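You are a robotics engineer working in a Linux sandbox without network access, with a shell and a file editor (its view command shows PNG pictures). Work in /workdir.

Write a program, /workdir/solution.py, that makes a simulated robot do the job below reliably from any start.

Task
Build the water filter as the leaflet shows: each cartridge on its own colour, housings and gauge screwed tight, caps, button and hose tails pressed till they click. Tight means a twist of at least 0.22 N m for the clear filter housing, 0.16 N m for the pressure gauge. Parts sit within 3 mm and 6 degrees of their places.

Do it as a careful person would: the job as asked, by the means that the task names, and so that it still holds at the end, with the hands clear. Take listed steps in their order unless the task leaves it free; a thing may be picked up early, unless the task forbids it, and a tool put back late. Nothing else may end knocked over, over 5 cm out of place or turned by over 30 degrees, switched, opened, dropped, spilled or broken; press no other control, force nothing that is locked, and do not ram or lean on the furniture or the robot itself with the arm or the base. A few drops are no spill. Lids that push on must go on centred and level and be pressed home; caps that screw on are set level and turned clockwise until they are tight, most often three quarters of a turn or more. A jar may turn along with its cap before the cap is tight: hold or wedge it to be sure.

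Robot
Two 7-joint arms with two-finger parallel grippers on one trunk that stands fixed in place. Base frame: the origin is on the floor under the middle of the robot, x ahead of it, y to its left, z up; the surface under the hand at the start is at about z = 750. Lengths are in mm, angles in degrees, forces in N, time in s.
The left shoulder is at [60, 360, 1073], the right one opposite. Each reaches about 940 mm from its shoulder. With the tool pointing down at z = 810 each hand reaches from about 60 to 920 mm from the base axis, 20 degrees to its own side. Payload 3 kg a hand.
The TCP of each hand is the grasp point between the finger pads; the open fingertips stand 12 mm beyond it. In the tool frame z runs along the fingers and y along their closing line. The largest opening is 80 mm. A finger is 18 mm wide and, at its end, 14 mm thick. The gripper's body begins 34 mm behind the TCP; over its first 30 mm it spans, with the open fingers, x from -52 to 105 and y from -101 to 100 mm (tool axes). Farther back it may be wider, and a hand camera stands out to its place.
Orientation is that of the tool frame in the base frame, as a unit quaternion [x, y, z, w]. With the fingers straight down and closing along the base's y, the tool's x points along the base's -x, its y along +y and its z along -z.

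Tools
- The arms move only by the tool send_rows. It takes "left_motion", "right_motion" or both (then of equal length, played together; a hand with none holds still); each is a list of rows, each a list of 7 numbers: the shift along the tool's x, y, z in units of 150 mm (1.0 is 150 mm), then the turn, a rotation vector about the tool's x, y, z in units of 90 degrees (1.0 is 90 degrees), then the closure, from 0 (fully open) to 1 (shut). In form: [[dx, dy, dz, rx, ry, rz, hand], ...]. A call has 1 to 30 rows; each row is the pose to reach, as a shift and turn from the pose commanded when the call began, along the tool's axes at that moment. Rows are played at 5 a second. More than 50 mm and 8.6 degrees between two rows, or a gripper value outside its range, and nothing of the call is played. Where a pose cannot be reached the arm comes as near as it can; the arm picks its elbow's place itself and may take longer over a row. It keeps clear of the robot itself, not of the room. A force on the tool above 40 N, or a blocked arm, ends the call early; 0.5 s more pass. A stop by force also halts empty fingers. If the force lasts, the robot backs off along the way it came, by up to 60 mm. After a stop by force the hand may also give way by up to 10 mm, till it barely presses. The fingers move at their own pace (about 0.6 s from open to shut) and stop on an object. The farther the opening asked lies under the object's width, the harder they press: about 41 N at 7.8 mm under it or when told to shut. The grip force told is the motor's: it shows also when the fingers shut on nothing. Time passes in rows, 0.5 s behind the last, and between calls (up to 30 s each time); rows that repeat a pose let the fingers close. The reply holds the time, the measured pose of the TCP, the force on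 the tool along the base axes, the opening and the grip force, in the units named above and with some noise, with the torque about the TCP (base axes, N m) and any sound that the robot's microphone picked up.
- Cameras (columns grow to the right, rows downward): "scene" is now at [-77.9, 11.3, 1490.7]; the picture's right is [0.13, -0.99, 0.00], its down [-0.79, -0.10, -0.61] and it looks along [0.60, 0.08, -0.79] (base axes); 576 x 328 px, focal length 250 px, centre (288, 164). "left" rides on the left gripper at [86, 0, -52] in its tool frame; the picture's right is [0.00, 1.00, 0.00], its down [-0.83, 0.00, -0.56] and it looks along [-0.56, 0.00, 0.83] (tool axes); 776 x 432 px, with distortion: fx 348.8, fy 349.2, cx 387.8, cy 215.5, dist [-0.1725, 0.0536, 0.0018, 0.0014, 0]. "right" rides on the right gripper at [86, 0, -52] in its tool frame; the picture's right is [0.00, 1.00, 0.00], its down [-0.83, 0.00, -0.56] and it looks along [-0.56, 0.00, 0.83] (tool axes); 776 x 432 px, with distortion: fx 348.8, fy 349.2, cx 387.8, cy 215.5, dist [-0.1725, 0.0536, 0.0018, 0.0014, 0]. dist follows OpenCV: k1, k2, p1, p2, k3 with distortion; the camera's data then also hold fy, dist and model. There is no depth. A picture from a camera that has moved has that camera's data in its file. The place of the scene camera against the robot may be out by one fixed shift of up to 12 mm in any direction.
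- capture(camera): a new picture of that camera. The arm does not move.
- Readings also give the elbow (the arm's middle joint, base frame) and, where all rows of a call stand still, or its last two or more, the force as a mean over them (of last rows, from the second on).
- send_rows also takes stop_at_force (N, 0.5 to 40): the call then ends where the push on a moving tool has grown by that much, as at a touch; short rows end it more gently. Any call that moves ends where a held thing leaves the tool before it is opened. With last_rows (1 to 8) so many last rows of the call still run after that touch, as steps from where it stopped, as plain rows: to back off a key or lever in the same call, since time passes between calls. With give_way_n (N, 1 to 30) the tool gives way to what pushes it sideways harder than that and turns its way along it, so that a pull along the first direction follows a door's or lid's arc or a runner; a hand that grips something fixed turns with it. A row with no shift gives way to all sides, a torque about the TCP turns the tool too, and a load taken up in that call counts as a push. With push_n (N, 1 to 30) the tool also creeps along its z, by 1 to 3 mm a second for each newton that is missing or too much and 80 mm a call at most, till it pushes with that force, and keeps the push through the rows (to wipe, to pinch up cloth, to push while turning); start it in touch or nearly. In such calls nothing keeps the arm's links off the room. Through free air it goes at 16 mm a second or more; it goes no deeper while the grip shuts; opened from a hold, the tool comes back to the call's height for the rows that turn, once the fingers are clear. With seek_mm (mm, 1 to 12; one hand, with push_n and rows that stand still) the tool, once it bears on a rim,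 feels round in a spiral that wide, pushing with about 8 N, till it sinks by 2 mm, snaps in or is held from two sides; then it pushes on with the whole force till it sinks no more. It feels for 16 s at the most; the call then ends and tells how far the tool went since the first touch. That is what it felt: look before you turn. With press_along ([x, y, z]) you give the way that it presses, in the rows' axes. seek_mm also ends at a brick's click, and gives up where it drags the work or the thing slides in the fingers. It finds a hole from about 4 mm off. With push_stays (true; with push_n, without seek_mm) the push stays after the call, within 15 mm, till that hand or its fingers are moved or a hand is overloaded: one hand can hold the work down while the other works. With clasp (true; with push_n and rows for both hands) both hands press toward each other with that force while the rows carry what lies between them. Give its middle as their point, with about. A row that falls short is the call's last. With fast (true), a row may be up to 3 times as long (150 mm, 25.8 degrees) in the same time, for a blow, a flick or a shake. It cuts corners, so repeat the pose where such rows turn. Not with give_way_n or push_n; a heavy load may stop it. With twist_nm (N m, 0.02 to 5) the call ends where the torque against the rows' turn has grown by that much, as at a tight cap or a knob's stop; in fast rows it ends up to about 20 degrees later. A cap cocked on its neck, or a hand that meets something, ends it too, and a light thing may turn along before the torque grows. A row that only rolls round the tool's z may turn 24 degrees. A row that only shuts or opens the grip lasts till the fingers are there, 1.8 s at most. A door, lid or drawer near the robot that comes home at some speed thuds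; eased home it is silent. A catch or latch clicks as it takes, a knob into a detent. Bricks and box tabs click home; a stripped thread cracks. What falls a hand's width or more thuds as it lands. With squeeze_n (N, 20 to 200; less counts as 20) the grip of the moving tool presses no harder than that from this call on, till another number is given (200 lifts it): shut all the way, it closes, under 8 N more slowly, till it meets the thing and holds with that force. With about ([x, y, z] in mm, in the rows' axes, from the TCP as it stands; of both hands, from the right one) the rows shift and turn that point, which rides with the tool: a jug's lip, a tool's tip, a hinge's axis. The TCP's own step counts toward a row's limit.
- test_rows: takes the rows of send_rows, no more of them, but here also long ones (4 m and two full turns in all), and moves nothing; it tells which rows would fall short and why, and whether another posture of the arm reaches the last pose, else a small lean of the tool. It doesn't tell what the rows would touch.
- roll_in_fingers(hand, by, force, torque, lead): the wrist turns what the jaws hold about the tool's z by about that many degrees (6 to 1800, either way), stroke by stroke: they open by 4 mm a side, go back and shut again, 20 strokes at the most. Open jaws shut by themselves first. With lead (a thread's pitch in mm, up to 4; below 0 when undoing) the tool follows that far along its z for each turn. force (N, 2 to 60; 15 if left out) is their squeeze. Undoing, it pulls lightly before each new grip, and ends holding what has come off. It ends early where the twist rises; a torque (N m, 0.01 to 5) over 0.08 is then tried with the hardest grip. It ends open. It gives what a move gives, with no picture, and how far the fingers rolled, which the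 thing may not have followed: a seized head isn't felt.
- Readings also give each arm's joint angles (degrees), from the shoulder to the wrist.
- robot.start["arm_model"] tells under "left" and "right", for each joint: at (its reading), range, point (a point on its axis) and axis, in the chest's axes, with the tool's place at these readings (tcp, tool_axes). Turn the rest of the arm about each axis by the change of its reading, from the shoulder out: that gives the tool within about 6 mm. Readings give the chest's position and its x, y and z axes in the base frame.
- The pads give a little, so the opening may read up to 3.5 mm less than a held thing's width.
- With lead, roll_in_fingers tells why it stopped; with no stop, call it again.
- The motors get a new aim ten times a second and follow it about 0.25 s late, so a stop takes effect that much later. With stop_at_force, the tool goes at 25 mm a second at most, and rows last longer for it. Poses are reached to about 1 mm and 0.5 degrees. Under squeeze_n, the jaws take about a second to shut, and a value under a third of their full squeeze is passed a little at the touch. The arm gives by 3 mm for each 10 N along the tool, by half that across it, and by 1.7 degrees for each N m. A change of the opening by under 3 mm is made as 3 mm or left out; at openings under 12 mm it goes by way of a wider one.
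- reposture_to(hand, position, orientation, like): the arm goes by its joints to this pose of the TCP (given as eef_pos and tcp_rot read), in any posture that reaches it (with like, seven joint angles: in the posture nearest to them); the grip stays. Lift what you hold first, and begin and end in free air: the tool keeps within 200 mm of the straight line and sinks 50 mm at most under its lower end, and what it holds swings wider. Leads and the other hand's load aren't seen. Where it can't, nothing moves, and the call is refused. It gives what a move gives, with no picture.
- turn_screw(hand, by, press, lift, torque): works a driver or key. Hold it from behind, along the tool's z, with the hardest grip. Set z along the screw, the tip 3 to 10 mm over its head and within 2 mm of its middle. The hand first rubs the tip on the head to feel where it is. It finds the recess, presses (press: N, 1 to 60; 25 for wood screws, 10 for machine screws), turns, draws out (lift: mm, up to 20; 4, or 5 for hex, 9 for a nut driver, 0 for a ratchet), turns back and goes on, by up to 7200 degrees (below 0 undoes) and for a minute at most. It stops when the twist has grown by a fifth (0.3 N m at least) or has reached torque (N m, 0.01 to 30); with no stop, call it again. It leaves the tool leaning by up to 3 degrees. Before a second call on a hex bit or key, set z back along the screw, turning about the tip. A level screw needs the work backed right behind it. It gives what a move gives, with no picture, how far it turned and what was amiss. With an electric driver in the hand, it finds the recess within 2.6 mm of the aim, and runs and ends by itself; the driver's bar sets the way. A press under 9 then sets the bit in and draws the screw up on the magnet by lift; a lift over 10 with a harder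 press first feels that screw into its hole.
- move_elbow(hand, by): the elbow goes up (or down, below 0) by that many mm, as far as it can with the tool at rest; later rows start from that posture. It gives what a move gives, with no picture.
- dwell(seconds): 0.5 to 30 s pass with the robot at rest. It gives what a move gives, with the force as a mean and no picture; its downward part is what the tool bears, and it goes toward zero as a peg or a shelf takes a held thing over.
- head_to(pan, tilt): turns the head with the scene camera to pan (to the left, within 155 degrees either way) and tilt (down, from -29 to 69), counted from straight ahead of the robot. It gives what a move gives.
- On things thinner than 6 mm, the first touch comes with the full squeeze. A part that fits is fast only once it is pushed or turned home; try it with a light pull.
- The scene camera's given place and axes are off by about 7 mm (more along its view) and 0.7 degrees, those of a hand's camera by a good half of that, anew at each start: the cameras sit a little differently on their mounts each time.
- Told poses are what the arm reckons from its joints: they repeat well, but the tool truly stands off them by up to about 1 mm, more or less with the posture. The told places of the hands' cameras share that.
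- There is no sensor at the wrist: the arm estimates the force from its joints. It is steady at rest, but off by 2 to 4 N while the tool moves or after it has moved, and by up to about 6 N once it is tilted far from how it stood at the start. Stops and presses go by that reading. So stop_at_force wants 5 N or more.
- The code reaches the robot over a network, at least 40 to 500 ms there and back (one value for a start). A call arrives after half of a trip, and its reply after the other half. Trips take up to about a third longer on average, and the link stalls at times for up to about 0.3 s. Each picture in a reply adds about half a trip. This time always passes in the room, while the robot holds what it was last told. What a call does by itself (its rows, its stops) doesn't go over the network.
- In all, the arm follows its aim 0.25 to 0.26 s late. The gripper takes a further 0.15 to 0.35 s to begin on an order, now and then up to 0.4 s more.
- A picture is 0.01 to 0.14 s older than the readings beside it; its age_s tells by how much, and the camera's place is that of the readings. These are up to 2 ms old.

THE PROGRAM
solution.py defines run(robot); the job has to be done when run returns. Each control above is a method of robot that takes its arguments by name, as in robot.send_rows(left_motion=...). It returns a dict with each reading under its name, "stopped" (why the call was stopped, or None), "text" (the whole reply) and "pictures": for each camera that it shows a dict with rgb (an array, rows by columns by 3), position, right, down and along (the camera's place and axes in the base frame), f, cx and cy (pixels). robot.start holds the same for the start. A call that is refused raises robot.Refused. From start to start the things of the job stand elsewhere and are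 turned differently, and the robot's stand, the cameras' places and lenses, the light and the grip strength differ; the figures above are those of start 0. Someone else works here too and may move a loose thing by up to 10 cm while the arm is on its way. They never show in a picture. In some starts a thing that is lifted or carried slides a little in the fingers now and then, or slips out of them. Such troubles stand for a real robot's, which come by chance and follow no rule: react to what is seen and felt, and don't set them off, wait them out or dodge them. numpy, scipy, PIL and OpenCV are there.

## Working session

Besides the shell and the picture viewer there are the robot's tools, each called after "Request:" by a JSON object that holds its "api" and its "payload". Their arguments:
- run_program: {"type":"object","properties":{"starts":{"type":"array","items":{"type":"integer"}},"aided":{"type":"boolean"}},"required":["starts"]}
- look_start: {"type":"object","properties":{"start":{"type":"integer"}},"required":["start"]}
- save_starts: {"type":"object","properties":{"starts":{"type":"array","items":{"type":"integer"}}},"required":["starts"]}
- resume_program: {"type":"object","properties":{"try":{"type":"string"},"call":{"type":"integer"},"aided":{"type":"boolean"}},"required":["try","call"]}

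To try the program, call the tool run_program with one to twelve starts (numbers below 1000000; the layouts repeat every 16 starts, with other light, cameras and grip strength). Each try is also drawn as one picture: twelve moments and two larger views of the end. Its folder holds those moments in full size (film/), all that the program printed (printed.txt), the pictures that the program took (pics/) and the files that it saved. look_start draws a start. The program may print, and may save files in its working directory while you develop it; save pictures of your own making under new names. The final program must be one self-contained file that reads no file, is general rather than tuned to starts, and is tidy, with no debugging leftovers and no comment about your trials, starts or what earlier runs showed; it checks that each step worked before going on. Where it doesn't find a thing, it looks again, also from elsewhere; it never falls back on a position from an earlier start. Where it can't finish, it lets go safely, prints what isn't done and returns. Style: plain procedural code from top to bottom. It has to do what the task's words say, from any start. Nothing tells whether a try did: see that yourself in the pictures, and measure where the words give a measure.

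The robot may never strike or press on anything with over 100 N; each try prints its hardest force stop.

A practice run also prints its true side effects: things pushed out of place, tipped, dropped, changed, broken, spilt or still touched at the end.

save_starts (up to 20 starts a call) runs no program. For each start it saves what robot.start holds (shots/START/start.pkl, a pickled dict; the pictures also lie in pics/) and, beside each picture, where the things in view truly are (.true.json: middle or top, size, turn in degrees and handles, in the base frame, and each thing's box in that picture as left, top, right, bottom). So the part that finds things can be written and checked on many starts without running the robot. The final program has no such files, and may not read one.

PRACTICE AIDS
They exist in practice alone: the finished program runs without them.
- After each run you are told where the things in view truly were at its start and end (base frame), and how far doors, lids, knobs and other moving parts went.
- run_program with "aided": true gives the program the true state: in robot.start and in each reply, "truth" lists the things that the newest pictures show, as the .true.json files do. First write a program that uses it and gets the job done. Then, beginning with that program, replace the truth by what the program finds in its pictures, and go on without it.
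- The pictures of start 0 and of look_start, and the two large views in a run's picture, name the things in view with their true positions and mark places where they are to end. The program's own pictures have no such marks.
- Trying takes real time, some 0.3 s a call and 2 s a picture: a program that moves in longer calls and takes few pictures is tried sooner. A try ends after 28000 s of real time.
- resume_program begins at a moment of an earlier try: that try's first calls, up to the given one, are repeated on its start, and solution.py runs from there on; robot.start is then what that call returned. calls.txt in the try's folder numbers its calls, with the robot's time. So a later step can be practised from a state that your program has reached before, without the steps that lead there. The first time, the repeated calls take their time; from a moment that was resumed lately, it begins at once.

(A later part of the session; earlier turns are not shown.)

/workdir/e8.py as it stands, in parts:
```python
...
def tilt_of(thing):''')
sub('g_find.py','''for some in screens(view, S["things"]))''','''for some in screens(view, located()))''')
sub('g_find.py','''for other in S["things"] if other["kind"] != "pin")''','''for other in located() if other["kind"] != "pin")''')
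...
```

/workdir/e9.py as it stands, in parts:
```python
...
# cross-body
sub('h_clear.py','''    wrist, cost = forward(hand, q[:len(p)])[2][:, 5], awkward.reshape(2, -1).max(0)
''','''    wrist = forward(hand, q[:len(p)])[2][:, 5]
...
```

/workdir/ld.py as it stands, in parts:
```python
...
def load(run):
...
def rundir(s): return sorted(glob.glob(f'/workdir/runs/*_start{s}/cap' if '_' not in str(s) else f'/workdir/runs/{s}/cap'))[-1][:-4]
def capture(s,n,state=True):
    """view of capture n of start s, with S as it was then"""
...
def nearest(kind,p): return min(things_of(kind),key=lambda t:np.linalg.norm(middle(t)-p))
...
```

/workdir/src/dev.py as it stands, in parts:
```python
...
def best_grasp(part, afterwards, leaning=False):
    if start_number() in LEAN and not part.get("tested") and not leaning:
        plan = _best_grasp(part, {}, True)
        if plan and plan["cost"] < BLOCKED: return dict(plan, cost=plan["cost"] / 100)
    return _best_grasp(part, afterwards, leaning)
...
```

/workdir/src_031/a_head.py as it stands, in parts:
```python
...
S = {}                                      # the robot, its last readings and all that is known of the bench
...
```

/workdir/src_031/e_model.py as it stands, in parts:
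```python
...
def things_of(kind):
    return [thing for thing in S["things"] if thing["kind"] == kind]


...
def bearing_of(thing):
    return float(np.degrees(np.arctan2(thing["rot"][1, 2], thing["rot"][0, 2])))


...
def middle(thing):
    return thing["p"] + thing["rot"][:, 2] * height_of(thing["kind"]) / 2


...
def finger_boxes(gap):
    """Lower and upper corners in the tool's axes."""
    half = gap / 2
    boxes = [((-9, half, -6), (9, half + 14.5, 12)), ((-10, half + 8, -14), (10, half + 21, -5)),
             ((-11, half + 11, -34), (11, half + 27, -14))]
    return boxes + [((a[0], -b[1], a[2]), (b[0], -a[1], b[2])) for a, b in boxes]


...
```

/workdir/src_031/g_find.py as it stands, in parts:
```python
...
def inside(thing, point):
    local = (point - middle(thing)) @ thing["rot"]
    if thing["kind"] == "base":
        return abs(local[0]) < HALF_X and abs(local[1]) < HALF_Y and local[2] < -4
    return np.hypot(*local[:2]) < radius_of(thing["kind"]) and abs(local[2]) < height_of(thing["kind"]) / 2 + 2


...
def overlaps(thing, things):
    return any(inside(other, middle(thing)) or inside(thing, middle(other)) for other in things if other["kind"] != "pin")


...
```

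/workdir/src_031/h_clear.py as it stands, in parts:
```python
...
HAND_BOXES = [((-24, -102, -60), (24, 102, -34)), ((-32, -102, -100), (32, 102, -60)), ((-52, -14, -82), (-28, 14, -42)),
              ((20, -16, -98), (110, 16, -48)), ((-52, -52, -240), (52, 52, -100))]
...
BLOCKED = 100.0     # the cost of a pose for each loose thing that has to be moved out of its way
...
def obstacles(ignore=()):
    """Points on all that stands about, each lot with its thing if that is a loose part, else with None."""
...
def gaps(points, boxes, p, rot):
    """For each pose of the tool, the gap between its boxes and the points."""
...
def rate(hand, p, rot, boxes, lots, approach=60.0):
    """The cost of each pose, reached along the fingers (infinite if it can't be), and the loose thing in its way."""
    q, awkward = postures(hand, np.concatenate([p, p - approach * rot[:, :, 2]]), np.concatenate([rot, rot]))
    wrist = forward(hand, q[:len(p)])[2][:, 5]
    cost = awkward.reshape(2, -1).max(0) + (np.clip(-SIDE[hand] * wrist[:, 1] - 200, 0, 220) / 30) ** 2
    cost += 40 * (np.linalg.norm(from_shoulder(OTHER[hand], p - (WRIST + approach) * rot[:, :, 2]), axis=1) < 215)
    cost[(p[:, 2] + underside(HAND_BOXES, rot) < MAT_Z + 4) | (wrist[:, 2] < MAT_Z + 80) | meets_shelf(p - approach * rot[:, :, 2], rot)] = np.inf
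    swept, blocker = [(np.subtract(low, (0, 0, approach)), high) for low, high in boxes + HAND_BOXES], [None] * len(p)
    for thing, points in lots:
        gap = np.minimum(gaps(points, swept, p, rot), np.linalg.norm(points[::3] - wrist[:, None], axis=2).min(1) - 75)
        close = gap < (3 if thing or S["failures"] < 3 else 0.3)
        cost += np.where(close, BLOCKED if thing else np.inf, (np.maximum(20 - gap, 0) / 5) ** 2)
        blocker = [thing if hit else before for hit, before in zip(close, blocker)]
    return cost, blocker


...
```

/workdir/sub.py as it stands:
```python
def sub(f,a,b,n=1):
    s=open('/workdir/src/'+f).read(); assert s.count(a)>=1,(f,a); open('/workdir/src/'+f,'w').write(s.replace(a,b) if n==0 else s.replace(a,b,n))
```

```bash
cd /workdir && cat src/k_mount.py src/l_run.py; cat t71.py
```

```text
# ---------------------------------------------------------------- mounting parts

# Heights of a part's foot over the base's bottom: seated, surely entered on its seat, and clear of all under it.
SEATS = {"button": (30.5, 36.5, 72), "tail": (30.5, 36.5, 72), "gauge": (30.5, 37.7, 72), "ring": (30.3, 45, 90),
         "cap": (145, 149.5, 180), "housing": (35, 47.5, 175), **{colour: (46, 62.5, 92) for colour in COLOURS}}
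CLICKS = ("button", "tail", "cap")
# Threads: pitch (mm), the usual turn till tight (degrees), and the twist to end with (N m).
THREADS = {"gauge": (1.25, 1450, 0.28), "housing": (3.0, 1080, 0.34)}


def seat_line():
    """The line on which this step's part goes home: its point at the level of the base's bottom, and its direction."""
    kind, place = S["step"]
    follow()
    if kind == "cap":
        cartridge = things_of(place)[0]
        return cartridge["p"] - cartridge["rot"][:, 2] * BOSS_TOP, cartridge["rot"][:, 2]
    return S["base"]["p"] + S["base"]["rot"] @ (*{**PEGS, **BOSSES}[place], 0), S["base"]["rot"][:, 2]


def foot_height(part):
    point, axis = seat_line()
    return float((part["p"] - point) @ axis)


def off_line(part):
    point, axis = seat_line()
    return float(np.linalg.norm(np.cross(part["p"] - point, axis)))


def seat_taken():
    """The part, not yet fast, that has entered on this step's seat. For a ring it is enough to hang round the spigot."""
    kind = S["step"][0]
    (seat, entered, _), (higher, aside) = SEATS[kind], (6, 21) if kind == "ring" else (2, 4)
    return next((part for part in things_of(kind) if part["on"] != "base" and seat - 8 < foot_height(part) < entered + higher
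                 and off_line(part) < aside and tilt_of(part) < 35), None)


def put_home(part, higher=0.0):
    point, axis = seat_line()
    part.update(p=point + axis * (SEATS[part["kind"]][0] + higher), rot=swing(UP, axis))


def see_on_seat(part, views):
    """Fit a part on this step's seat, at home, higher up or, if it is a ring, hanging aslant. Tells whether it is there."""
    kind, axis, last = part["kind"], seat_line()[1], (part["p"], part["rot"])
    put_home(part)
    starts = [(part["p"] + axis * z, part["rot"]) for z in np.arange(5, SEATS[kind][1] - SEATS[kind][0] + 2, 5)]
    if kind == "ring":
        starts += [last] + [(part["p"] + axis * (8 + aside / 6) + aside * heading(yaw), turn(heading(yaw + 90), 17 + aside / 2) @ part["rot"])
                            for aside, apart in ((1, 4), (5, 3), (10, 2), (15, 1)) for yaw in YAWS[::apart]]
    return refit(part, views, (0.8, 0.8, 2, 3, 3, 0.1), starts=starts, least=0.3, reaches=(6, 4, 3, 2))


def find_on_seat(views):
    part = new_thing(S["step"][0], np.zeros(3), np.eye(3))
    put_home(part)
    if see_on_seat(part, best_views(part, views)) and (part["evidence"] > 0 or part["kind"] != "housing"):
        S["things"].append(part)


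def over_seat(local, height, rot):
    """The tool's pose, near this attitude, that holds a part on its seat's line at this height."""
    point, axis = seat_line()
    rot = swing(rot @ local[1][:, 2], axis) @ rot
    return point + axis * height - rot @ local[0], rot


def mounting(hand):
    """The cheapest attitude for this hand at the seat. For a thread it is the start of a stroke of so many degrees."""
    kind = S["step"][0]
    local, (seat, _, clear) = held(hand)["local"] if held(hand) else (UP * END_GRIP[kind][1], DOWN), SEATS[kind]
    p, rot = (np.array(column) for column in zip(*(over_seat(local, seat + 14 * (kind == "ring"), tool_down(yaw)) for yaw in YAWS)))
    (point, axis), lots, plans = seat_line(), obstacles([held(hand), seat_taken()]), []
    cost, blocker = rate(hand, p, rot, [], lots, clear - seat)
    for stray, points in lots:
        if stray and np.linalg.norm(np.cross(points - point, axis), axis=1).min() < radius_of(kind) + 1:
            cost, blocker = cost + BLOCKED, [stray] * len(p)
    for steps in (9, 7, 5, 3) if kind in THREADS else (0,):
        for first in range(len(YAWS)):
            worst = max(range(first - steps, first + 1), key=lambda k: cost[k])
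            effort = angle_of(rot[first] @ tool_pose(hand)[1].T) / 120 + (30 / steps if steps else 0)
            plans.append(dict(hand=hand, cost=cost[worst] + effort, blocker=blocker[worst], rot=tool_down(YAWS[first]), stroke=15.0 * steps))
    return min(plans, key=lambda plan: plan["cost"])


def sight(hand):
    """Look where the seat is and how the part sits in the fingers."""
    (kind, place), view = S["step"], look(hand)
    if not refit(S["base"], [view], (3, 3, 0.3, 0.2, 0.2, 1.5), least=0.23, reaches=(12, 8, 5, 3, 2)):
        raise Trouble("the base is not where it was")
    follow()
    if kind == "cap":
        refit(things_of(place)[0], [view], (1, 1, 0.3, 0.7, 0.7, 0.1))
        attach(things_of(place)[0], "base")
    if held(hand):
        check_hold(hand, view, (0.7, 0.7, 1, 3, 3, 0.3) if kind == "ring" else (0.7, 0.3, 1.5, 0.2, 1.5, 0.2))
    return view


def push(hand, force, **options):
    """Push along the fingers. Beyond 30 N, the most that can be asked for, a short step against the arm's spring adds to it."""
    if force > 30:
        send_rows(hand, [((0, 0, 1.6), (0, 0, 0), 0)] * 3)
    else:
        send(hand, [aimed_pose(hand)] * 5, push_n=force, **options)


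def lay_ring(hand, rot):
    """Drop the held ring round its boss. The inner finger keeps wide of the spigot till the last moment."""
    ring, (_, entered, clear) = held(hand), SEATS["ring"]
    at = lambda height, wide: over_seat((ring["local"][0] * (1, wide, 0) + UP * 15.5, DOWN), height, rot)
    travel(hand, *at(clear, 1.17))
    for pose in ((entered + 7, 1.17), (entered, 1)):
        sight(hand)
        if feel_to(hand, *at(*pose)) > 3:
            raise Trouble("the ring meets something on its way down")
    note_height(ring)  #DEV


def engage(hand, rot):
    """Bring the held part over its seat and onto it. If it lands on the rim, feel for the way in."""
    part = held(hand)
    seat, entered, clear = SEATS[part["kind"]]
    travel(hand, *over_seat(part["local"], clear, rot))
    sight(hand)
    if feel_to(hand, *over_seat(part["local"], entered + 9, rot)) > 8:
        raise Trouble(f"the {part['kind']} meets something on its way down")
    for _ in range(3):
        sight(hand)
        feel_to(hand, *over_seat(part["local"], seat, rot), step=2)
        note_height(part)  #DEV
        if foot_height(part) > entered:
            push(hand, 9, seek_mm=4)
            note_height(part)  #DEV
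        if foot_height(part) <= entered and off_line(part) < 5.5 or S["clicked"]:
            return
        back_off(hand, max(entered + 9 - foot_height(part), 8))
    raise Trouble(f"the {part['kind']} does not go onto its seat")


def regrip(hand, part, rot, level):
    """Bring the open fingers square to a part that stands on its seat at this height, and shut them."""
    width, height = END_GRIP[part["kind"]]
    move(hand, *over_seat((UP * height, DOWN), level, rot))
    put_home(part, level - SEATS[part["kind"]][0])
    seize(hand, part, width)


def press(hand, rot):
    """Press the held part home till it clicks; a cartridge has no click. A new hold takes the side load off it."""
    part = held(hand)
    seat = SEATS[part["kind"]][0]
    for forces in ((9, 15), (15, 22, 27, 30, 34, 38)):
        if len(forces) > 2:
            loosen(hand, 9)
            regrip(hand, part, rot, max(foot_height(part), seat + 1))
        for force in forces:
            push(hand, force)
            note_height(part)  #DEV
            if S["clicked"] or part["kind"] in COLOURS and foot_height(part) < seat + 2:
                return


def turned(pose, point, axis, degrees):
    """The pose turned clockwise about a line."""
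    spin = turn(axis, -degrees)
    return point + spin @ (pose[0] - point), spin @ pose[1]


def screw(hand, rot, stroke):
    """Turn the held part down its thread stroke by stroke, then tighten it in small steps to a measured twist."""
    part, (point, axis) = held(hand), seat_line()
    kind = part["kind"]
    (pitch, usual, tight), width, seat = THREADS[kind], END_GRIP[kind][0], SEATS[kind][0]
    level, total, snug = min(foot_height(part), seat + pitch * usual / 360), 0.0, False
    twist = lambda: reading(hand, "ft_torque") @ axis
    while total < 1.7 * usual:
        start, free = aimed_pose(hand), twist()
        stopped = False
        if snug:
            for step in range(20):
                send_rows(hand, [((0, 0, 2 * (step == 0)), (0, 0, 2), 0)])
                if twist() - free > tight + 0.1:
                    break
        else:
            stopped = send(hand, [turned(start, point, axis, angle) for angle in np.arange(7.5, stroke + 1, 7.5)], push_n=6, twist_nm=0.45)
        went, loaded = (rotvec(start[1].T @ tool_pose(hand)[1])[2] + 90) % 360 - 90, twist()
        total += max(went, 20)
        level = max(level - pitch * went / 360, foot_height(part), seat)
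        part["on"] = None
        grip(hand, width + 12)
        say("stroke", kind, "went", went, "total", total, "level", level, foot_height(part), "snug", snug, "twist", loaded - twist(), loaded - free)  #DEV
        if snug and loaded - twist() > tight:
            return
        snug = loaded - twist() > 0.1 if snug else stopped
        send_rows(hand, [((0, 0, -4), (0, 0, -angle), width + 12) for angle in np.linspace(0, went, int(abs(went) / 23) + 2)])
        regrip(hand, part, rot, level)
    raise Trouble(f"the {kind} does not get tight")


def seated(part):
    """Whether the part, as it was last seen, sits at its place."""
    point, axis = seat_line()
    say("seated", part["kind"], part["p"] - point - axis * SEATS[part["kind"]][0], angle_between(part["rot"][:, 2], axis))  #DEV
    return np.linalg.norm(part["p"] - point - axis * SEATS[part["kind"]][0]) < 3 and angle_between(part["rot"][:, 2], axis) < 6


def flatten_ring(hand, ring):
    """Bring a ring that hangs on its boss down: gather its low side in, wipe its high side off the boss, and press both."""
    point, axis = seat_line()
    slope, rots = (ring["rot"][:, 2] - axis) * (1, 1, 0), np.array([tool_down(yaw) for yaw in YAWS])
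    aside = 0.7 * (ring["p"] - point - axis * foot_height(ring))
    cost = rate(hand, np.tile(point + axis * (SLAB + 19) + aside, (len(rots), 1)), rots, finger_boxes(72), obstacles([ring]))[0]
    rot = rots[(np.minimum(cost, BLOCKED) - 30 * np.abs(rots[:, :, 1] @ unit(slope)) + angle_of(rots @ tool_pose(hand)[1].T) / 90).argmin()]
    S["gap"][hand], at = 72, lambda height, shift=0: (point + axis * height + shift, rot)
    travel(hand, *at(SLAB + 60, aside))
    if feel_to(hand, *at(SLAB + 15.5, aside), step=3) < 3:
        feel_to(hand, *at(SLAB + 15.5))
    grip(hand, 54)
    grip(hand, 62)
    move(hand, *at(BOSS_TOP + 26))
    grip(hand, 36)
    feel_to(hand, *at(BOSS_TOP + 14.2), step=3)
    grip(hand, 47)
    feel_to(hand, *at(SLAB + 17.5), step=3)
    back_off(hand, HOVER)


def fasten(part, plan):
    """Bring a part that is on its seat home, take the hand away and check the result."""
    hand, kind = plan["hand"], part["kind"]
    if kind in THREADS:
        screw(hand, plan["rot"], plan["stroke"])
        back_off(hand, HOVER)
    elif held(hand):
        if kind != "ring":
            press(hand, plan["rot"])
        let_go(hand)
    if kind in CLICKS:
        if not S["clicked"]:
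            raise Trouble(f"the {kind} does not click")
    else:
        for attempt in range(3):
            if not see_on_seat(part, [sight(hand)]):
                back_off(hand, 50)
                if not see_on_seat(part, [sight(hand)]):
                    forget(part)
                    raise Trouble(f"the {kind} is not seen on its seat")
            if seated(part):
                break
            if kind != "ring" or attempt == 2:
                raise Trouble(f"the {kind} does not sit at its place")
            flatten_ring(hand, part)
    if kind not in COLOURS:
        put_home(part)
    attach(part, "base")


def mount(hand):
    """Mount the held part."""
    part, plan = held(hand), mounting(hand)
    if plan["cost"] >= BLOCKED:
        raise Trouble(f"the hand has no room at the seat of the {part['kind']}")
    park(OTHER[hand])
    S["clicked"] = False
    (lay_ring if part["kind"] == "ring" else engage)(hand, plan["rot"])
    fasten(part, plan)


def finish(part, plan):
    """Take a new hold of a part that is already on its seat, and bring it home."""
    hand, (width, height) = plan["hand"], END_GRIP[part["kind"]]
    park(OTHER[hand])
    S["gap"][hand] = width + 15
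    at = lambda higher: over_seat((UP * height, DOWN), max(foot_height(part), SEATS[part["kind"]][0]) + higher, plan["rot"])
    travel(hand, *at(HOVER))
    if part["kind"] != "ring":
        see_on_seat(part, [sight(hand)])
        if feel_to(hand, *at(0)) > 4:
            raise Trouble(f"the fingers do not get down beside the {part['kind']}")
        seize(hand, part, width)
    fasten(part, plan)


# ---------------------------------------------------------------- the job

# The leaflet's steps in their order: the kind of part and its place on the base.
STEPS = ([("button", "button"), ("tail", "in"), ("tail", "out"), ("gauge", "gauge")] + [("ring", colour) for colour in COLOURS]
         + [(colour, colour) for colour in COLOURS] + [(kind, colour) for kind in ("cap", "housing") for colour in COLOURS])


def next_move(kind, mounts):
    """The plan for the next part to take: one of this kind, or a thing that is in its way."""
    best, afterwards = min(mounts.values(), key=lambda plan: plan["cost"]), {}
    detour = best["cost"] + 30
    for hand in HANDS:
        afterwards.update({(hand, "end"): min(mounts[hand]["cost"], detour), (hand, "other"): detour + 10,
                           (hand, "side"): 5 + min(mounts[OTHER[hand]]["cost"], detour)})
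    plan = min((best_grasp(part, afterwards) for part in things_of(kind) if not part["on"]), key=lambda plan: plan["cost"])
    plan["mount"] = plan["use"] != "other" and mounts[plan["hand"] if plan["use"] == "end" else OTHER[plan["hand"]]]["cost"] <= detour
    plan["blocker"] = best["blocker"] or plan["blocker"]
    for _ in range(3):
        if plan["blocker"] and plan["cost"] < np.inf:
            plan = dict(best_grasp(plan["blocker"], {(hand, "other"): 10 for hand in HANDS}), mount=False)
    if plan["blocker"] or plan["cost"] == np.inf:
        raise Trouble(f"no hand can get at the {plan['part']['kind']}")
    return plan


def free_hands():
    """Leave a held part on its seat if it has entered there, else put it on the bench, and get the hands clear."""
    for hand in (S["busy"], OTHER[S["busy"]]):
        if held(hand) and reading(hand, "opening") < 2:
            forget(held(hand))
        p, rot = aimed_pose(hand)
        if held(hand) and held(hand) is seat_taken():
            let_go(hand)
        elif p[2] < (900 if held(hand) else 1100):
            pull_free(hand, line((p, rot), (p + 50 * (UP if held(hand) else -rot[:, 2]), rot), 5))
    for hand in HANDS:
        if held(hand):
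            park(OTHER[hand])
            check_hold(hand, look(hand), (1.5, 0.5, 2, 0.5, 5, 0.5))
            set_down(hand)


def recover():
    """After trouble: get the hands free, and look round where it happened."""
    spot, S["spot"] = tool_pose(S["busy"])[0] if S["spot"] is None else S["spot"], None
    free_hands()
    look_round(spot)


def install(kind):
    """Do one step of the leaflet, clearing the way, standing the part up and starting again as often as need be."""
    trouble, S["failures"] = None, 0
    for _ in range(30):
        try:
            if trouble:
                trouble = None
                recover()
            if not things_of("base") or all(part["on"] for part in things_of(kind)):
                take_stock(overview(20 * S["failures"]), BENCH)
            if not things_of("base") or all(part["on"] for part in things_of(kind)):
                raise Trouble(f"the {kind if things_of('base') else 'base'} is not to be seen")
            mounts = {hand: mounting(hand) for hand in HANDS}
            best = min(mounts.values(), key=lambda plan: plan["cost"])
            if seat_taken() and best["cost"] < BLOCKED:
                say(f"PLAN #{DEV['n']} finish", S["step"])  #DEV
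                return finish(seat_taken(), best)
            plan = next_move(kind, mounts)
            note_plan(plan)  #DEV
            if pick(plan):
                hand = hand_over(plan["hand"]) if plan["use"] == "side" else plan["hand"]
                if plan["mount"]:
                    return mount(hand)
                set_down(hand, for_both=plan["part"]["kind"] == kind)
        except Trouble as error:
            trouble, S["failures"] = error, S["failures"] + 1
            note_trouble(error)  #DEV
            if S["failures"] > 13:
                raise
            print(f"Trying again because {error}.")
    raise Trouble(f"the {kind} could not be brought to its seat")


def wind_up():
    """Put down what is still held and take both hands clear."""
    try:
        if any(held(hand) for hand in HANDS):
            free_hands()
        for hand in (S["busy"], OTHER[S["busy"]]):
            park(hand)
    except Trouble as trouble:
        print(f"The hands could not be taken clear: {trouble}.")


def run(robot):
    begin(robot)
    left = list(STEPS)
    try:
        first_survey()
        while left:
            S["step"] = left[0]
            install(left[0][0])
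            left.pop(0)
        print("The water filter is built.")
    except Exception as trouble:        # whatever went wrong, the hands are still taken clear
        say("CRASH" * (not isinstance(trouble, Trouble)), traceback.format_exc())  #DEV
        print(f"Stopped because {trouble}. Not done:", ", ".join(f"{kind} ({place})" for kind, place in left))
    wind_up()
from ld import *
def one(a):
    s,n,step,fails=a
    n=min(int(f[:-4]) for f in os.listdir(rundir(s)+'/cap') if int(f[:-4])>=n)
    v=capture(s,n);S['failed']=[];S['step']=step;S.update(pickle.load(open(rundir(s)+'/maps.pkl','rb')));S['shelf']=740;S['failures']=fails
    S['base']=things_of('base')[0]
    out=[f"== {s} {n}"]
    for t in things_of(step[0])+things_of('cap')*(step[0]!='cap'):
        if t['on']: continue
        p=best_grasp(t,{})
        out.append(f"{t['kind']} {middle(t).round()} tilt {tilt_of(t):.0f} b {bearing_of(t):.0f} -> {p['hand']} {p['use']} c{p['cost']:.0f} L{p['leaning']} blocker {p['blocker'] and (p['blocker']['kind'],middle(p['blocker']).round())}")
    return '\n'.join(out)
if __name__=='__main__':
    for r in pmap(one,[(311,250,('tail','out'),2),(311,265,('tail','out'),4),(314,652,('cap','orange'),2)]): print(r)
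```

```bash
cd /workdir && cp -r src src_033 && cat t33.py ld.py && timeout 300 python3 t71.py
```

```text
# redo first survey offline for runs, compare with truth
from t31 import *
def one(s):
    V,T=survey_views(s); t0=time.process_time()
    S['things']=[];S['lost']=set();S['step']=None
    take_stock(V,BENCH)
    out=[]
    for t in S['things']:
        if t['kind']=='pin': continue
        c=[u for u in T if NM[t['kind']] in u['name']]
        m=t['p']+t['rot'][:,2]*{"base":33,"gauge":14.5}.get(t['kind'],height_of(t['kind'])/2)
        u=min(c,key=lambda u:np.linalg.norm(m-u['centre'])) if c else None
        e=np.linalg.norm(m-u['centre']) if u else -1
        if e>3 or e<0 or t['score']<0.4 or (t['kind']!='base' and min(abs(tilt_of(t)-(u.get('tilt') or 0)),abs(180-tilt_of(t)-(u.get('tilt') or 0)))>6): out.append(f"{t['kind']} e{e:.0f} s{t['score']:.2f} t{tilt_of(t):.0f}/{u and u.get('tilt')}")
    print(s,'missing',missing(),out,f'cpu {time.process_time()-t0:.0f}',flush=True)
if __name__=='__main__': pmap(one,sys.argv[1:])
import os;os.environ['OMP_NUM_THREADS']=os.environ['OPENBLAS_NUM_THREADS']='1'
import pickle,time,sys,glob
exec(''.join(open(f).read() for f in sorted(glob.glob('/workdir/src/[a-y]_*.py'))))
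cv2.setNumThreads(0);np.set_printoptions(precision=2,suppress=True,linewidth=170)
def say(*a): print(*[round(x,2) if isinstance(x,float) else x for x in a])
MOUNT=(np.array([86.4,0,-52.1]),np.array([[0,1,0],[-.827,0,-.5622],[-.5622,0,.827]]).T)
def load(run):
    d=pickle.load(open(glob.glob(f'/workdir/runs/{run}')[-1]+'/pics.pkl','rb'))
    st=d['start']
    S.clear()
    S.update(reading=st,aim={},gap={h:80. for h in HANDS},chest=np.array(st['chest position']),arms={h:{k:np.array(v) for k,v in st['arm_model'][h].items()} for h in HANDS},fix={},gain={},things=[],leaflet=[],lost=set(),failed=[],mount={h:MOUNT for h in HANDS})
    for h in HANDS: S['arms'][h]['axis']=unit(S['arms'][h]['axis'])
    V=[];T={}
    for e in d['pics']:
        S['reading']=e['r']
        v=make_view(e['pic'],e['cam'] if e['cam']!='scene' else None);v['n']=e['n'];v['r']=e['r'];V.append(v)
        for t in e['truth'] or []: T[(t['name'],tuple(t['centre']))]=t
    return V,list(T.values()),d
import os
def survey_of(run,V): return [v for v in V if v['hand'] and v['gap']>70][:10 if run[:3]=='006' else 14]
def loadc(run):
    V,T,d=load(run);f='/workdir/v/fix_'+run.replace('*','')+'.pkl'
    if os.path.exists(f): S['fix'],S['pts']=pickle.load(open(f,'rb'))
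    else:
        S['pts']=calibrate(survey_of(run,V));pickle.dump((S['fix'],S['pts']),open(f,'wb'))
    for v in V:
        if v['hand']: correct(v,S['fix'][v['hand']])
    return V,T,d
KN={'blue':'base','red':'ring','white':'white','black':'black','orange':'orange','brass':'tail','yellow':'button','pressure':'gauge','green':'cap','clear':'housing'}
def truth_things(T):
    out=[]
    for t in T:
        k=KN.get(t['name'].split()[0])
        if k is None or not any(w in t['name'] for w in('filter','seal','cartr','tail','button','gauge','end cap')) or 'board' in t['name']: continue
        h=66 if k=='base' else height_of(k)
        th=new_thing(k,np.array(t['centre'])-[0,0,h/2],turn(UP,t['yaw']+(90 if k=='base' else 0)-0));th['t']=t
        if k=='base': th['rot']=turn(UP,t['yaw'])
        out.append(th)
    return out
exec(open('/workdir/ov.py').read())

NEW=[f'017_start{n}' for n in (96,97,98,100,102,103,109,111)]
OLD=[f'006_start{n}' for n in range(48,64)]
def loadt(run):
    V,T,d=loadc(run);S['things'],S['gain']=pickle.load(open(f'/workdir/v/things_{run}.pkl','rb'));find_leaflet(S['pts']);return V,T,d
def tilt(t): return angle_between(t['rot'][:,2],UP)
def true_of(g,TT):
    c=[t for t in TT if t['kind']==g['kind']]
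    return min(c,key=lambda t:np.linalg.norm(np.array(t['t']['centre'])-middle(g)))['t'] if c else None
def pmap(f,L):
    import multiprocessing as mp
    with mp.Pool(2) as p: return p.map(f,L,1)

def rundir(s): return sorted(glob.glob(f'/workdir/runs/*_start{s}/cap' if '_' not in str(s) else f'/workdir/runs/{s}/cap'))[-1][:-4]
def capture(s,n,state=True):
    """view of capture n of start s, with S as it was then"""
    d=pickle.load(open(f'{rundir(s)}/cap/{n}.pkl','rb'))
    if state: S.update(d['S']); S.update(aim={},busy=d['cam'],clicked=False,spot=None);S['lost']=S.get('lost') or set();S['failed']=S.get('failed') or [];S['failures']=0
    keep=S.get('reading'); S['reading']=d['r']
    d['pic']['rgb']=cv2.imdecode(d['pic']['rgb'],1)
    v=make_view(d['pic'],d['cam']);v['n']=n;v['truth']=d['truth'] or [];v['r']=d['r']
    if not state and keep: S['reading']=keep
    return v
def caps(s): return sorted(int(os.path.basename(f)[:-4]) for f in glob.glob(f'{rundir(s)}/cap/*.pkl'))
def nearest(kind,p): return min(things_of(kind),key=lambda t:np.linalg.norm(middle(t)-p))
def true_near(v,thing):
    nm={"base": "filter base", "ring": "sealing ring", "white": "white sed", "black": "black carbon", "orange": "orange resin", "tail": "hose tail", "button": "button", "gauge": "gauge", "cap": "end cap", "housing": "housing"}[thing['kind']]
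    c=[t for t in v['truth'] if nm in t['name']]
    return min(c,key=lambda t:np.linalg.norm(middle(thing)-t['centre'])) if c else None
note_fit=note_stock=note_height=note_plan=note_trouble=lambda *a:None
== 311 250
tail [ 481. -155.  766.] tilt 99 b -69 -> right other c107 LFalse blocker ('cap', array([ 507., -155.,  764.]))
cap [ 661. -236.  757.] tilt 0 b -16 -> right end c0 LFalse blocker None
cap [371. -96. 764.] tilt 0 b 126 -> right end c2 LFalse blocker None
cap [ 507. -155.  764.] tilt 0 b 179 -> right end c101 LFalse blocker ('tail', array([ 481., -155.,  766.]))
== 311 267
tail [ 481. -155.  767.] tilt 99 b -69 -> right other c107 LFalse blocker ('cap', array([ 507., -154.,  764.]))
cap [ 661. -236.  757.] tilt 0 b -2 -> right end c0 LFalse blocker None
cap [371. -96. 764.] tilt 0 b 142 -> right end c2 LFalse blocker None
cap [ 507. -154.  764.] tilt 0 b 152 -> right end c101 LFalse blocker ('tail', array([ 481., -155.,  767.]))
== 314 652
cap [642. 100. 794.] tilt 0 b 75 -> left other cinf LTrue blocker None
cap [634. -72. 799.] tilt 2 b 84 -> left other cinf LTrue blocker None
```

```bash
cd /workdir && cat src/a_head.py src/c_move.py src/e_model.py
```

```text
import cv2
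import numpy as np
from scipy.spatial import cKDTree
from scipy.spatial.transform import Rotation

HANDS = ("left", "right")
OTHER = {"left": "right", "right": "left"}
SIDE = {"left": 1.0, "right": -1.0}
SHOULDER = {hand: np.array([60.0, 360 * SIDE[hand], 1073]) for hand in HANDS}
UP = np.array([0.0, 0.0, 1.0])
DOWN = np.diag([-1.0, 1.0, -1.0])           # fingers down, camera towards the robot

S = {}                                      # the robot, its last readings and all that is known of the bench


class Trouble(Exception):
    """A step did not go as planned."""


# ---------------------------------------------------------------- geometry

def unit(v):
    v = np.asarray(v, float)
    return v / np.maximum(np.linalg.norm(v, axis=-1, keepdims=True), 1e-9)


def turn(axis, degrees):
    return Rotation.from_rotvec(unit(axis) * np.radians(degrees)).as_matrix()


def rotvec(matrix):
    return Rotation.from_matrix(matrix).as_rotvec(degrees=True)


def from_rotvec(degrees):
    return Rotation.from_rotvec(np.array(degrees, float), degrees=True).as_matrix()


def angle_of(matrix):
    return np.linalg.norm(rotvec(matrix), axis=-1)


def angle_between(a, b):
    return float(np.degrees(np.arccos(np.clip(unit(a) @ unit(b), -1, 1))))


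def heading(degrees):
    a = np.radians(degrees)
    return np.stack([np.cos(a), np.sin(a), np.zeros_like(a)], -1)


def frame(z, x):
    """The axes with this z, and with x as near to the given one as can be."""
    z = unit(z)
    y = unit(np.cross(z, x))
    return np.stack([np.cross(y, z), y, z], -1)


def tool_down(yaw, lean=0.0):
    """The tool pointing down, turned by yaw; lean tips the camera's view towards straight down."""
    return turn(UP, yaw) @ turn([0, 1, 0], lean) @ DOWN


def swing(a, b):
    """The shortest turn that takes direction a to direction b."""
    axis = np.cross(a, b)
    return turn(axis, angle_between(a, b)) if np.linalg.norm(axis) > 1e-7 else np.eye(3)


# ---------------------------------------------------------------- moving

def call(name, **arguments):
    try:
        reply = getattr(S["robot"], name)(**arguments)
    except S["robot"].Refused as refusal:
        raise Trouble(f"{name} was refused: {refusal}")
    if "left_eef_pos" in reply:
        S["reading"] = reply
    heard = " ".join(text for text in reply["text"].splitlines() if text.startswith("heard"))
    S["clicked"] |= "snap" in heard or "click" in heard
    trace_call(name, arguments, reply)  #DEV
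    return reply


def reading(hand, what):
    return np.array(S["reading"][f"{hand}_{what}"], float)


def tool_pose(hand):
    return reading(hand, "eef_pos"), Rotation.from_quat(reading(hand, "tcp_rot")).as_matrix()


def aimed_pose(hand):
    """The pose that rows count from: between the last one asked for and the measured one."""
    p, rot = tool_pose(hand)
    aim = S["aim"].get(hand)
    if aim is None or np.linalg.norm(aim[0] - p) > 3 or angle_of(aim[1] @ rot.T) > 1.5:
        return p, rot
    return p + 0.6 * (aim[0] - p), from_rotvec(0.6 * rotvec(aim[1] @ rot.T)) @ rot


def arrived(hand, p, rot):
    here = tool_pose(hand)
    return np.linalg.norm(here[0] - p) < 4 and angle_of(here[1] @ rot.T) < 3


def send_rows(hand, steps, **options):
    """Play steps of a shift (mm) and a turn (degrees) along the tool's axes, and an opening (mm)."""
    rows = [[*(float(v) / 150 for v in shift), *(float(v) / 90 for v in spin), float(np.clip(1 - gap / 80, 0, 1))]
            for shift, spin, gap in steps]
    S["aim"][hand], S["gap"][hand], S["busy"] = None, steps[-1][2], hand
    reply = call("send_rows", **{hand + "_motion": rows}, **options)
    if held(hand) and S["gap"][hand] == 0 and reading(hand, "opening") < held(hand)["width"] - 3:
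        held(hand)["width"] = reading(hand, "opening")
        raise Trouble(f"the {held(hand)['kind']} has slipped")
    return reply


def send(hand, poses, **options):
    """Play these poses (base frame). Tells whether the call was stopped."""
    for first in range(0, len(poses), 30):
        (p0, rot0), some = aimed_pose(hand), poses[first:first + 30]
        if send_rows(hand, [(rot0.T @ (p - p0), rotvec(rot0.T @ rot), S["gap"][hand]) for p, rot in some], **options)["stopped"]:
            return True
        S["aim"][hand] = None if "push_n" in options else some[-1]
        if first + 30 < len(poses) and not arrived(hand, *some[-1]):
            return True
    return False


def line(start, end, step=40.0):
    """Poses along the straight way from start to end."""
    (p0, rot0), (p1, rot1) = start, end
    w = rotvec(rot1 @ rot0.T)
    n = int(max(np.linalg.norm(p1 - p0) / step, np.linalg.norm(w) / 7)) + 1
    return [(p0 + (p1 - p0) * i / n, from_rotvec(w * i / n) @ rot0) for i in range(1, n + 1)]


def move(hand, p, rot, step=30.0):
    """Go straight to a pose through free air."""
    if send(hand, line(aimed_pose(hand), (p, rot), step) + [(p, rot)]):
        raise Trouble(f"the {hand} hand was stopped on its way")


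def feel_to(hand, p, rot, step=5.0):
    """Come into line with a pose and go to it along the fingers, ending at a touch. Tells how far short it fell."""
    for _ in range(2):
        start = aimed_pose(hand)
        far = (p - start[0]) @ rot[:, 2]
        above, near = (p - rot[:, 2] * far, rot), (p - rot[:, 2] * min(far, 4), rot)
        stopped = send(hand, line(start, above, 5) + line(above, near, step) + line(near, (p, rot), 1.5), stop_at_force=7)
        short = float((p - tool_pose(hand)[0]) @ rot[:, 2])
        if not stopped or short < 1.5 or reading(hand, "force") @ rot[:, 2] < -5:
            break
    return short


def pull_free(hand, poses):
    """Play poses that lead away from the work, and come back if something heavy hangs on the hand."""
    start, before = aimed_pose(hand), reading(hand, "force")[2]
    if send(hand, poses, stop_at_force=7) and reading(hand, "force")[2] > min(before, 0) - 6:
        send(hand, line(aimed_pose(hand), poses[-1], 5))
    if reading(hand, "force")[2] < min(before, 0) - 6:
        send(hand, line(aimed_pose(hand), start, 3))
        return False
    return True


def back_off(hand, far):
    p, rot = aimed_pose(hand)
    move(hand, p - rot[:, 2] * far, rot, step=20)


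def grip(hand, gap, squeeze=200):
    """Open or shut the fingers, and tell the opening."""
    S["gap"][hand] = gap
    for _ in range(2):
        if not send(hand, [aimed_pose(hand)], squeeze_n=squeeze):
            break
    return float(reading(hand, "opening"))


def go_by_joints(hand, p, rot):
    quaternion, like = Rotation.from_matrix(rot).as_quat(), postures(hand, p, rot)[0][0]
    S["aim"][hand], S["busy"] = None, hand
    if call("reposture_to", hand=hand, position=p.tolist(), orientation=quaternion.tolist(), like=like.tolist())["stopped"]:
        raise Trouble(f"the {hand} arm was stopped on its way")


def begin(robot):
    start = robot.start
    S.update(robot=robot, reading=start, aim={}, gap={hand: 80.0 for hand in HANDS}, busy=HANDS[0], clicked=False, spot=None,
             step=None, failures=0, failed=[], lost=set(), things=[], leaflet=[], fixtures=[], shelf=740.0,
             fix={}, mount={}, gain={}, chest=np.array(start["chest position"], float),
             arms={hand: {k: np.array(v) for k, v in start["arm_model"][hand].items()} for hand in HANDS})
    for hand in HANDS:
        S["arms"][hand]["axis"] = unit(S["arms"][hand]["axis"])
        picture, (p, rot) = start["pictures"][hand], tool_pose(hand)
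        S["mount"][hand] = (rot.T @ (np.array(picture["position"]) - p),
                            rot.T @ np.array([picture[k] for k in ("right", "down", "along")]).T)


# ---------------------------------------------------------------- the things' shapes

TABLE_Z, MAT_Z, PUCK_Z = 750.0, 757.0, 769.3
# Round parts, from the socket up, as tubes: colour, inner radius, outer radius, from, to.
# Seen from afar, the gauge's bright rim is one with its dial.
SHAPES = {
    "button": [("yellow", 0, 9.65, 0.4, 16.5), ("hole", 0, 3.8, 0, 0.4)],
    "tail": [("brass", 0, 8.55, 0.2, 16.2), ("brass", 0, 4.8, 16.2, 31.4), ("brass", 0, 4.3, 31.4, 35.8),
             ("hole", 0, 4.0, 0, 0.2), ("hole", 0, 2.4, 35.8, 36)],
    "gauge": [("steel", 0, 18.55, 12.3, 27.2), ("steel", 0, 16.6, 27.2, 28.8), ("white", 0, 16.4, 28.8, 29), ("brass", 0, 10.5, 0, 12.3)],
    "far gauge": [("steel", 0, 18.55, 12.3, 27.3), ("white", 0, 18, 27.3, 27.5), ("brass", 0, 10.5, 0, 12.3)],
    "ring": [("red", 23.1, 27.45, 0.7, 4.4)],
    "cap": [("green", 0, 12.55, 0.2, 13.3), ("hole", 0, 5, 0, 0.2)],
    "housing": [("pale", 0, 18.3, 135.7, 151.7), ("pale", 23, 27.9, 0.7, 13.4), ("clear", 0, 27, 13.4, 135.7)],
    "pin": [("wood", 0, 4.3, 0, 8)],
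}
COLOURS = ("white", "black", "orange")
for colour in COLOURS:
    collar, socket = ("white", "steel") if colour == "white" else ("steel", "hole")
    SHAPES[colour] = [(colour, 0, 16, 7, 92), (colour, 0, 16.45, 92, 98.8), ("steel", 0, 5, 98.8, 105.8),
                      (collar, 0, 16.1, 0.4, 7), (socket, 0, 5.8, 0, 0.4)]
# The base in its own axes: half length, half width, corner radius and height of the slab, and what stands on it.
HALF_X, HALF_Y, CORNER, SLAB = 134.4, 65.3, 20.0, 30.0
BOSSES = {"white": (-85.0, 21.0), "black": (0.0, 21.0), "orange": (85.0, 21.0)}
PEGS = {"in": (-107.0, -43.0), "gauge": (-42.5, -43.0), "button": (42.5, -43.0), "out": (107.0, -43.0)}
BOSS_TOP, SPIGOT_TOP, PEG_TOP = 46.0, 66.0, 40.0


def new_thing(kind, p, rot):
    """A thing: p is the middle of its foot or socket, and the last column of rot is its axis."""
    return dict(kind=kind, p=np.array(p, float), rot=np.array(rot, float), on=None)


def things_of(kind):
    return [thing for thing in S["things"] if thing["kind"] == kind]


def held(hand):
    return next((thing for thing in S["things"] if thing["on"] == hand), None)


def forget(thing):
    S["things"] = [other for other in S["things"] if other is not thing]
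    S["lost"].add(thing["kind"])


def carrier_pose(carrier):
    return tool_pose(carrier) if carrier in HANDS else (S["base"]["p"], S["base"]["rot"])


def attach(thing, carrier):
    """From now on the thing goes along with a hand or with the base."""
    p, rot = carrier_pose(carrier)
    thing.update(on=carrier, local=(rot.T @ (thing["p"] - p), rot.T @ thing["rot"]))


def follow():
    """Bring the places of held and mounted things up to date."""
    for thing in S["things"]:
        if thing["on"]:
            p, rot = carrier_pose(thing["on"])
            thing["p"], thing["rot"] = p + rot @ thing["local"][0], rot @ thing["local"][1]


def riders(thing):
    """The mounted parts as they would stand if this thing were the base."""
    return [new_thing(part["kind"], thing["p"] + thing["rot"] @ part["local"][0], thing["rot"] @ part["local"][1])
            for part in S["things"] if part["on"] == thing["kind"]]


def located():
    """The things whose places are known: the mounted parts are lost when the base is."""
    return [thing for thing in S["things"] if thing["on"] != "base" or things_of("base")]


def tilt_of(thing):
    return angle_between(thing["rot"][:, 2], UP)


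def bearing_of(thing):
    return float(np.degrees(np.arctan2(thing["rot"][1, 2], thing["rot"][0, 2])))


def height_of(kind):
    return max(tube[-1] for tube in own_tubes(kind))


def radius_of(kind):
    return max(tube[4] for tube in own_tubes(kind))


def middle(thing):
    return thing["p"] + thing["rot"][:, 2] * height_of(thing["kind"]) / 2


def own_tubes(kind):
    """Colour, x, y, inner radius, outer radius, from, to."""
    if kind != "base":
        return [(c, 0, 0, *sizes) for c, *sizes in SHAPES[kind]]
    tubes = [("blue", x * (HALF_X - CORNER), y * (HALF_Y - CORNER), 0, CORNER, 2.2, SLAB - 1) for x in (-1, 1) for y in (-1, 1)]
    for colour, (x, y) in BOSSES.items():
        tubes += [("white", x, y, 0, 21.7, SLAB + 1, BOSS_TOP - 0.6), (colour, x, y, 0, 18.3, BOSS_TOP - 0.6, BOSS_TOP),
                  (colour, x, y, 0, 5.7, BOSS_TOP, SPIGOT_TOP - 0.6)]
    return tubes + [({"gauge": "brass", "button": "white"}.get(name, "steel"), x, y, 0, 3.3, SLAB, PEG_TOP - 0.6)
                    for name, (x, y) in PEGS.items()]


def lowest(thing):
    axis = thing["rot"][:, 2]
    return thing["p"][2] + min(min(z0 * axis[2], z1 * axis[2]) - outer * np.hypot(*axis[:2])
                               for _, _, _, _, outer, z0, z1 in own_tubes(thing["kind"]))


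def finger_boxes(gap):
    """Lower and upper corners in the tool's axes."""
    half = gap / 2
    boxes = [((-9, half, -6), (9, half + 14.5, 12)), ((-10, half + 8, -14), (10, half + 21, -5)),
             ((-11, half + 11, -34), (11, half + 27, -14))]
    return boxes + [((a[0], -b[1], a[2]), (b[0], -a[1], b[2])) for a, b in boxes]


def solids(things, clear_too=False):
    """The tubes (colour, foot, axis, radii, length) and boxes (colour, place, axes, corners) of these things."""
    tubes, boxes = [], []
    for thing in things:
        p, rot = thing["p"], thing["rot"]
        tubes += [(c, p + rot @ (x, y, z0), rot[:, 2], inner, outer, z1 - z0)
                  for c, x, y, inner, outer, z0, z1 in own_tubes(thing["kind"]) if clear_too or c != "clear"]
        if thing["kind"] == "base":
            boxes += [("blue", p, rot, (-x, -y, 2.2), (x, y, SLAB - 1)) for x, y in ((HALF_X, HALF_Y - CORNER), (HALF_X - CORNER, HALF_Y))]
    return tubes, boxes


def cast(eye, targets, tubes, boxes):
    """For rays from the eye through the targets: the number of the first solid met (-1: none) and how far it is."""
    d, far = unit(targets - eye), [np.full((len(targets), 1), 1e6)]
    with np.errstate(invalid="ignore", divide="ignore"):
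        if tubes:
            foot, axis, inner, outer, length = (np.array(column) for column in list(zip(*tubes))[1:])
            o = eye - foot
            oz, dz = (o * axis).sum(1), d @ axis.T
            a, b, c = 1 - dz * dz + 1e-14, d @ o.T - oz * dz, (o * o).sum(1) - oz * oz
            root, hole = np.sqrt(b * b - a * (c - outer ** 2)), np.sqrt(b * b - a * (c - inner ** 2))
            enter = np.maximum((-b - root) / a, np.minimum(-oz / dz, (length - oz) / dz))
            leave = np.minimum((-b + root) / a, np.maximum(-oz / dz, (length - oz) / dz))
            enter = np.where((enter > (-b - hole) / a) & (enter < (-b + hole) / a), (-b + hole) / a, enter)
            far.append(np.where((enter < leave) & (enter > 0), enter, np.inf))
        if boxes:
            p, rot, low, high = (np.array(column, float) for column in list(zip(*boxes))[1:])
            o, e = np.einsum("bi,bij->jb", eye - p, rot)[:, None], d @ rot.transpose(2, 1, 0)
            one, two = (low.T[:, None] - o) / e, (high.T[:, None] - o) / e
            enter, leave = np.minimum(one, two).max(0), np.maximum(one, two).min(0)
            far.append(np.where((enter < leave) & (enter > 0), enter, np.inf))
    far = np.hstack(far)
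    return far.argmin(1) - 1, far.min(1)
```

```bash
cd /workdir && python3 - <<'E'
from sub import sub
sub('h_clear.py','''        cost += np.where(close, BLOCKED if thing else np.inf, (np.maximum(20 - gap, 0) / 5) ** 2)
''','''        cost += np.where(close, BLOCKED if thing else np.inf, 0) + (np.maximum(20 - gap, 0) / 5) ** 2
''')
sub('g_find.py','''    return any(inside(other, middle(thing)) or inside(thing, middle(other)) for other in things if other["kind"] != "pin")
''','''    return any(inside(other, middle(thing)) or inside(other, thing["p"] + 8 * thing["rot"][:, 2]) or inside(thing, middle(other))
               for other in things if other["kind"] != "pin")
''')
E
cat > t72.py <<'E'
from ld import *
s,n=311,265
n=min(int(f[:-4]) for f in os.listdir(rundir(s)+'/cap') if int(f[:-4])>=n)
v=capture(s,n);S['failed']=[];S['step']=('tail','out');S.update(pickle.load(open(rundir(s)+'/maps.pkl','rb')));S['shelf']=740;S['failures']=4
S['base']=things_of('base')[0]
print('base',S['base']['p'],bearing_of(dict(rot=S['base']['rot'][:,[1,2,0]])))
for k,xy in(('cap',(507,-155,764)),('tail',(481,-155,766))):
    t=nearest(k,np.array(xy))
    p=best_grasp(t,{})
    lots=obstacles([t])
    print(k,p['cost'],p['p'],p['rot'][:,1],p['gap'],[(th and th['kind'],round(g,1)) for th,pts in lots for g in gaps(pts,finger_boxes(p['gap'])+finger_boxes(p['width'])+HAND_BOXES,p['p'][None],p['rot'][None]) if g<10])
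E
timeout 200 python3 t72.py
```

```text
base [529.26   9.3  757.36] -90.03486126366653
cap 116.83099707090766 [ 507.06 -154.49  775.  ] [-1. -0. -0.] 39.7 [('tail', np.float64(0.0))]
tail 122.6149388552157 [ 485.05 -165.36  772.87] [-0.94 -0.35  0.  ] 24.8 [('cap', np.float64(0.0))]
```

```bash
cd /workdir && cp src_033/h_clear.py src/h_clear.py && d=$(ls -d runs/033_start310); grep -nE "^(PLAN|TROUBLE|DROP|GAVEUP|STOCK)|capture" $d/log.txt | awk '/DROP \(.ring/{f=1} f' | cut -c1-230 | head -70
```

```text
458:DROP ('ring', 'black') [-27.4, 76.6, 105.4]
461:TROUBLE #330 the ring has slipped
465:#334 capture left
467:#336 capture left
469:#338 capture left
478:STOCK base[680 59 790]t0s0.67; ring[732 -250 772]t0s0.78; ring[682 118 799]t21s0.88; cap[716 -118 764]t0s0.67; cap[572 -85 764]t0s0.65; cap[553 -7 764]t0s0.73; orange[558 305 810]t0s0.80; black[802 289 803]t0s0.89; housing[595
479:PLAN #338 t=816.0 ring>black: right end ring [732.0, -250.0, 772.0] tilt 0 cost 8 mount
482:#341 capture right
487:#345 capture right
491:#348 capture right
495:#350 capture right
506:#358 capture right
510:PLAN #358 t=862.0 ring>orange: left other ring [682.0, 118.0, 799.0] tilt 21 cost 90 STAGE
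513:#361 capture left
518:#365 capture left
527:PLAN #372 t=905.1 ring>orange: right end ring [551.0, -154.0, 764.0] tilt 0 cost 2 mount
530:#375 capture right
536:TROUBLE #379 the fingers did not get the ring
539:#382 capture right
541:#384 capture right
543:#386 capture right
549:STOCK base[683 58 790]t0s0.72; ring[596 -157 759]t0s0.93; cap[717 -118 764]t0s0.67; cap[573 -85 764]t0s0.70; cap[553 -8 764]t0s0.70; orange[558 305 810]t0s0.80; black[802 289 803]t0s0.89; housing[595 -410 825]t0s0.54; housing[
550:PLAN #386 t=939.7 ring>orange: right end ring [596.0, -157.0, 759.0] tilt 0 cost 1 mount
552:#388 capture right
557:#392 capture right
561:DROP ('ring', 'orange') [28.5, -71.0, 102.8]
564:TROUBLE #396 the ring has slipped
567:#399 capture right
569:#401 capture right
571:#403 capture right
577:STOCK base[683 57 790]t0s0.80; ring[740 -81 801]t13s0.37; cap[717 -118 764]t0s0.72; cap[572 -85 764]t0s0.71; cap[553 -8 764]t0s0.71; orange[558 305 810]t0s0.80; black[802 289 803]t0s0.89; housing[595 -410 825]t0s0.54; housing[
578:PLAN #403 t=976.9 ring>orange: right end ring [740.0, -81.0, 801.0] tilt 13 cost 3 mount
580:#405 capture right
583:#407 capture right
585:TROUBLE #407 the ring is not where it was
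588:#410 capture right
590:#412 capture right
593:#415 capture right
600:STOCK base[683 57 790]t0s0.65; ring[744 -78 804]t21s0.34; cap[717 -118 764]t0s0.70; cap[573 -85 764]t0s0.70; cap[553 -8 764]t0s0.70; orange[558 305 810]t0s0.80; black[802 289 803]t0s0.89; housing[595 -410 825]t0s0.54; housing[
601:PLAN #415 t=1016.9 ring>orange: right end ring [744.0, -78.0, 804.0] tilt 21 cost 1 mount
603:#417 capture right
606:#419 capture right
608:TROUBLE #419 the ring is not where it was
611:#422 capture right
613:#424 capture right
616:#427 capture right
623:STOCK base[683 58 790]t0s0.64; ring[744 -79 805]t21s0.33; cap[717 -118 764]t0s0.70; cap[573 -85 764]t0s0.72; cap[553 -8 764]t0s0.69; orange[558 305 810]t0s0.80; black[802 289 803]t0s0.89; housing[595 -410 825]t0s0.54; housing[
624:PLAN #427 t=1057.5 ring>orange: right end ring [744.0, -79.0, 805.0] tilt 21 cost 2 mount
627:#430 capture right
629:PLAN #430 t=1076.7 ring>orange: right end ring [746.0, -77.0, 805.0] tilt 31 cost 2 mount
631:#432 capture right
634:#434 capture right
636:TROUBLE #434 the ring is not where it was
639:#437 capture right
641:#439 capture right
644:#442 capture right
651:STOCK base[683 57 790]t0s0.65; ring[744 -78 804]t22s0.32; cap[717 -118 764]t0s0.67; cap[573 -85 764]t0s0.72; cap[553 -8 764]t0s0.71; orange[558 305 810]t0s0.80; black[802 289 803]t0s0.89; housing[595 -410 825]t0s0.54; housing[
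652:PLAN #442 t=1111.0 ring>orange: right end ring [744.0, -78.0, 804.0] tilt 22 cost 2 mount
655:#445 capture right
657:PLAN #445 t=1131.2 ring>orange: right end ring [746.0, -76.0, 804.0] tilt 33 cost 2 mount
659:#447 capture right
662:#449 capture right
664:TROUBLE #449 the ring is not where it was
665:GAVEUP ('ring', 'orange') given up
667:PLAN #450 t=1143.1 white>white: left end white [566.0, 490.0, 803.0] tilt 0 cost 1 mount
671:#454 capture left
675:#457 capture left
679:DROP ('white', 'white') [-30.2, -1.0, 184.2]
682:TROUBLE #461 the white has slipped
685:#464 capture left
```

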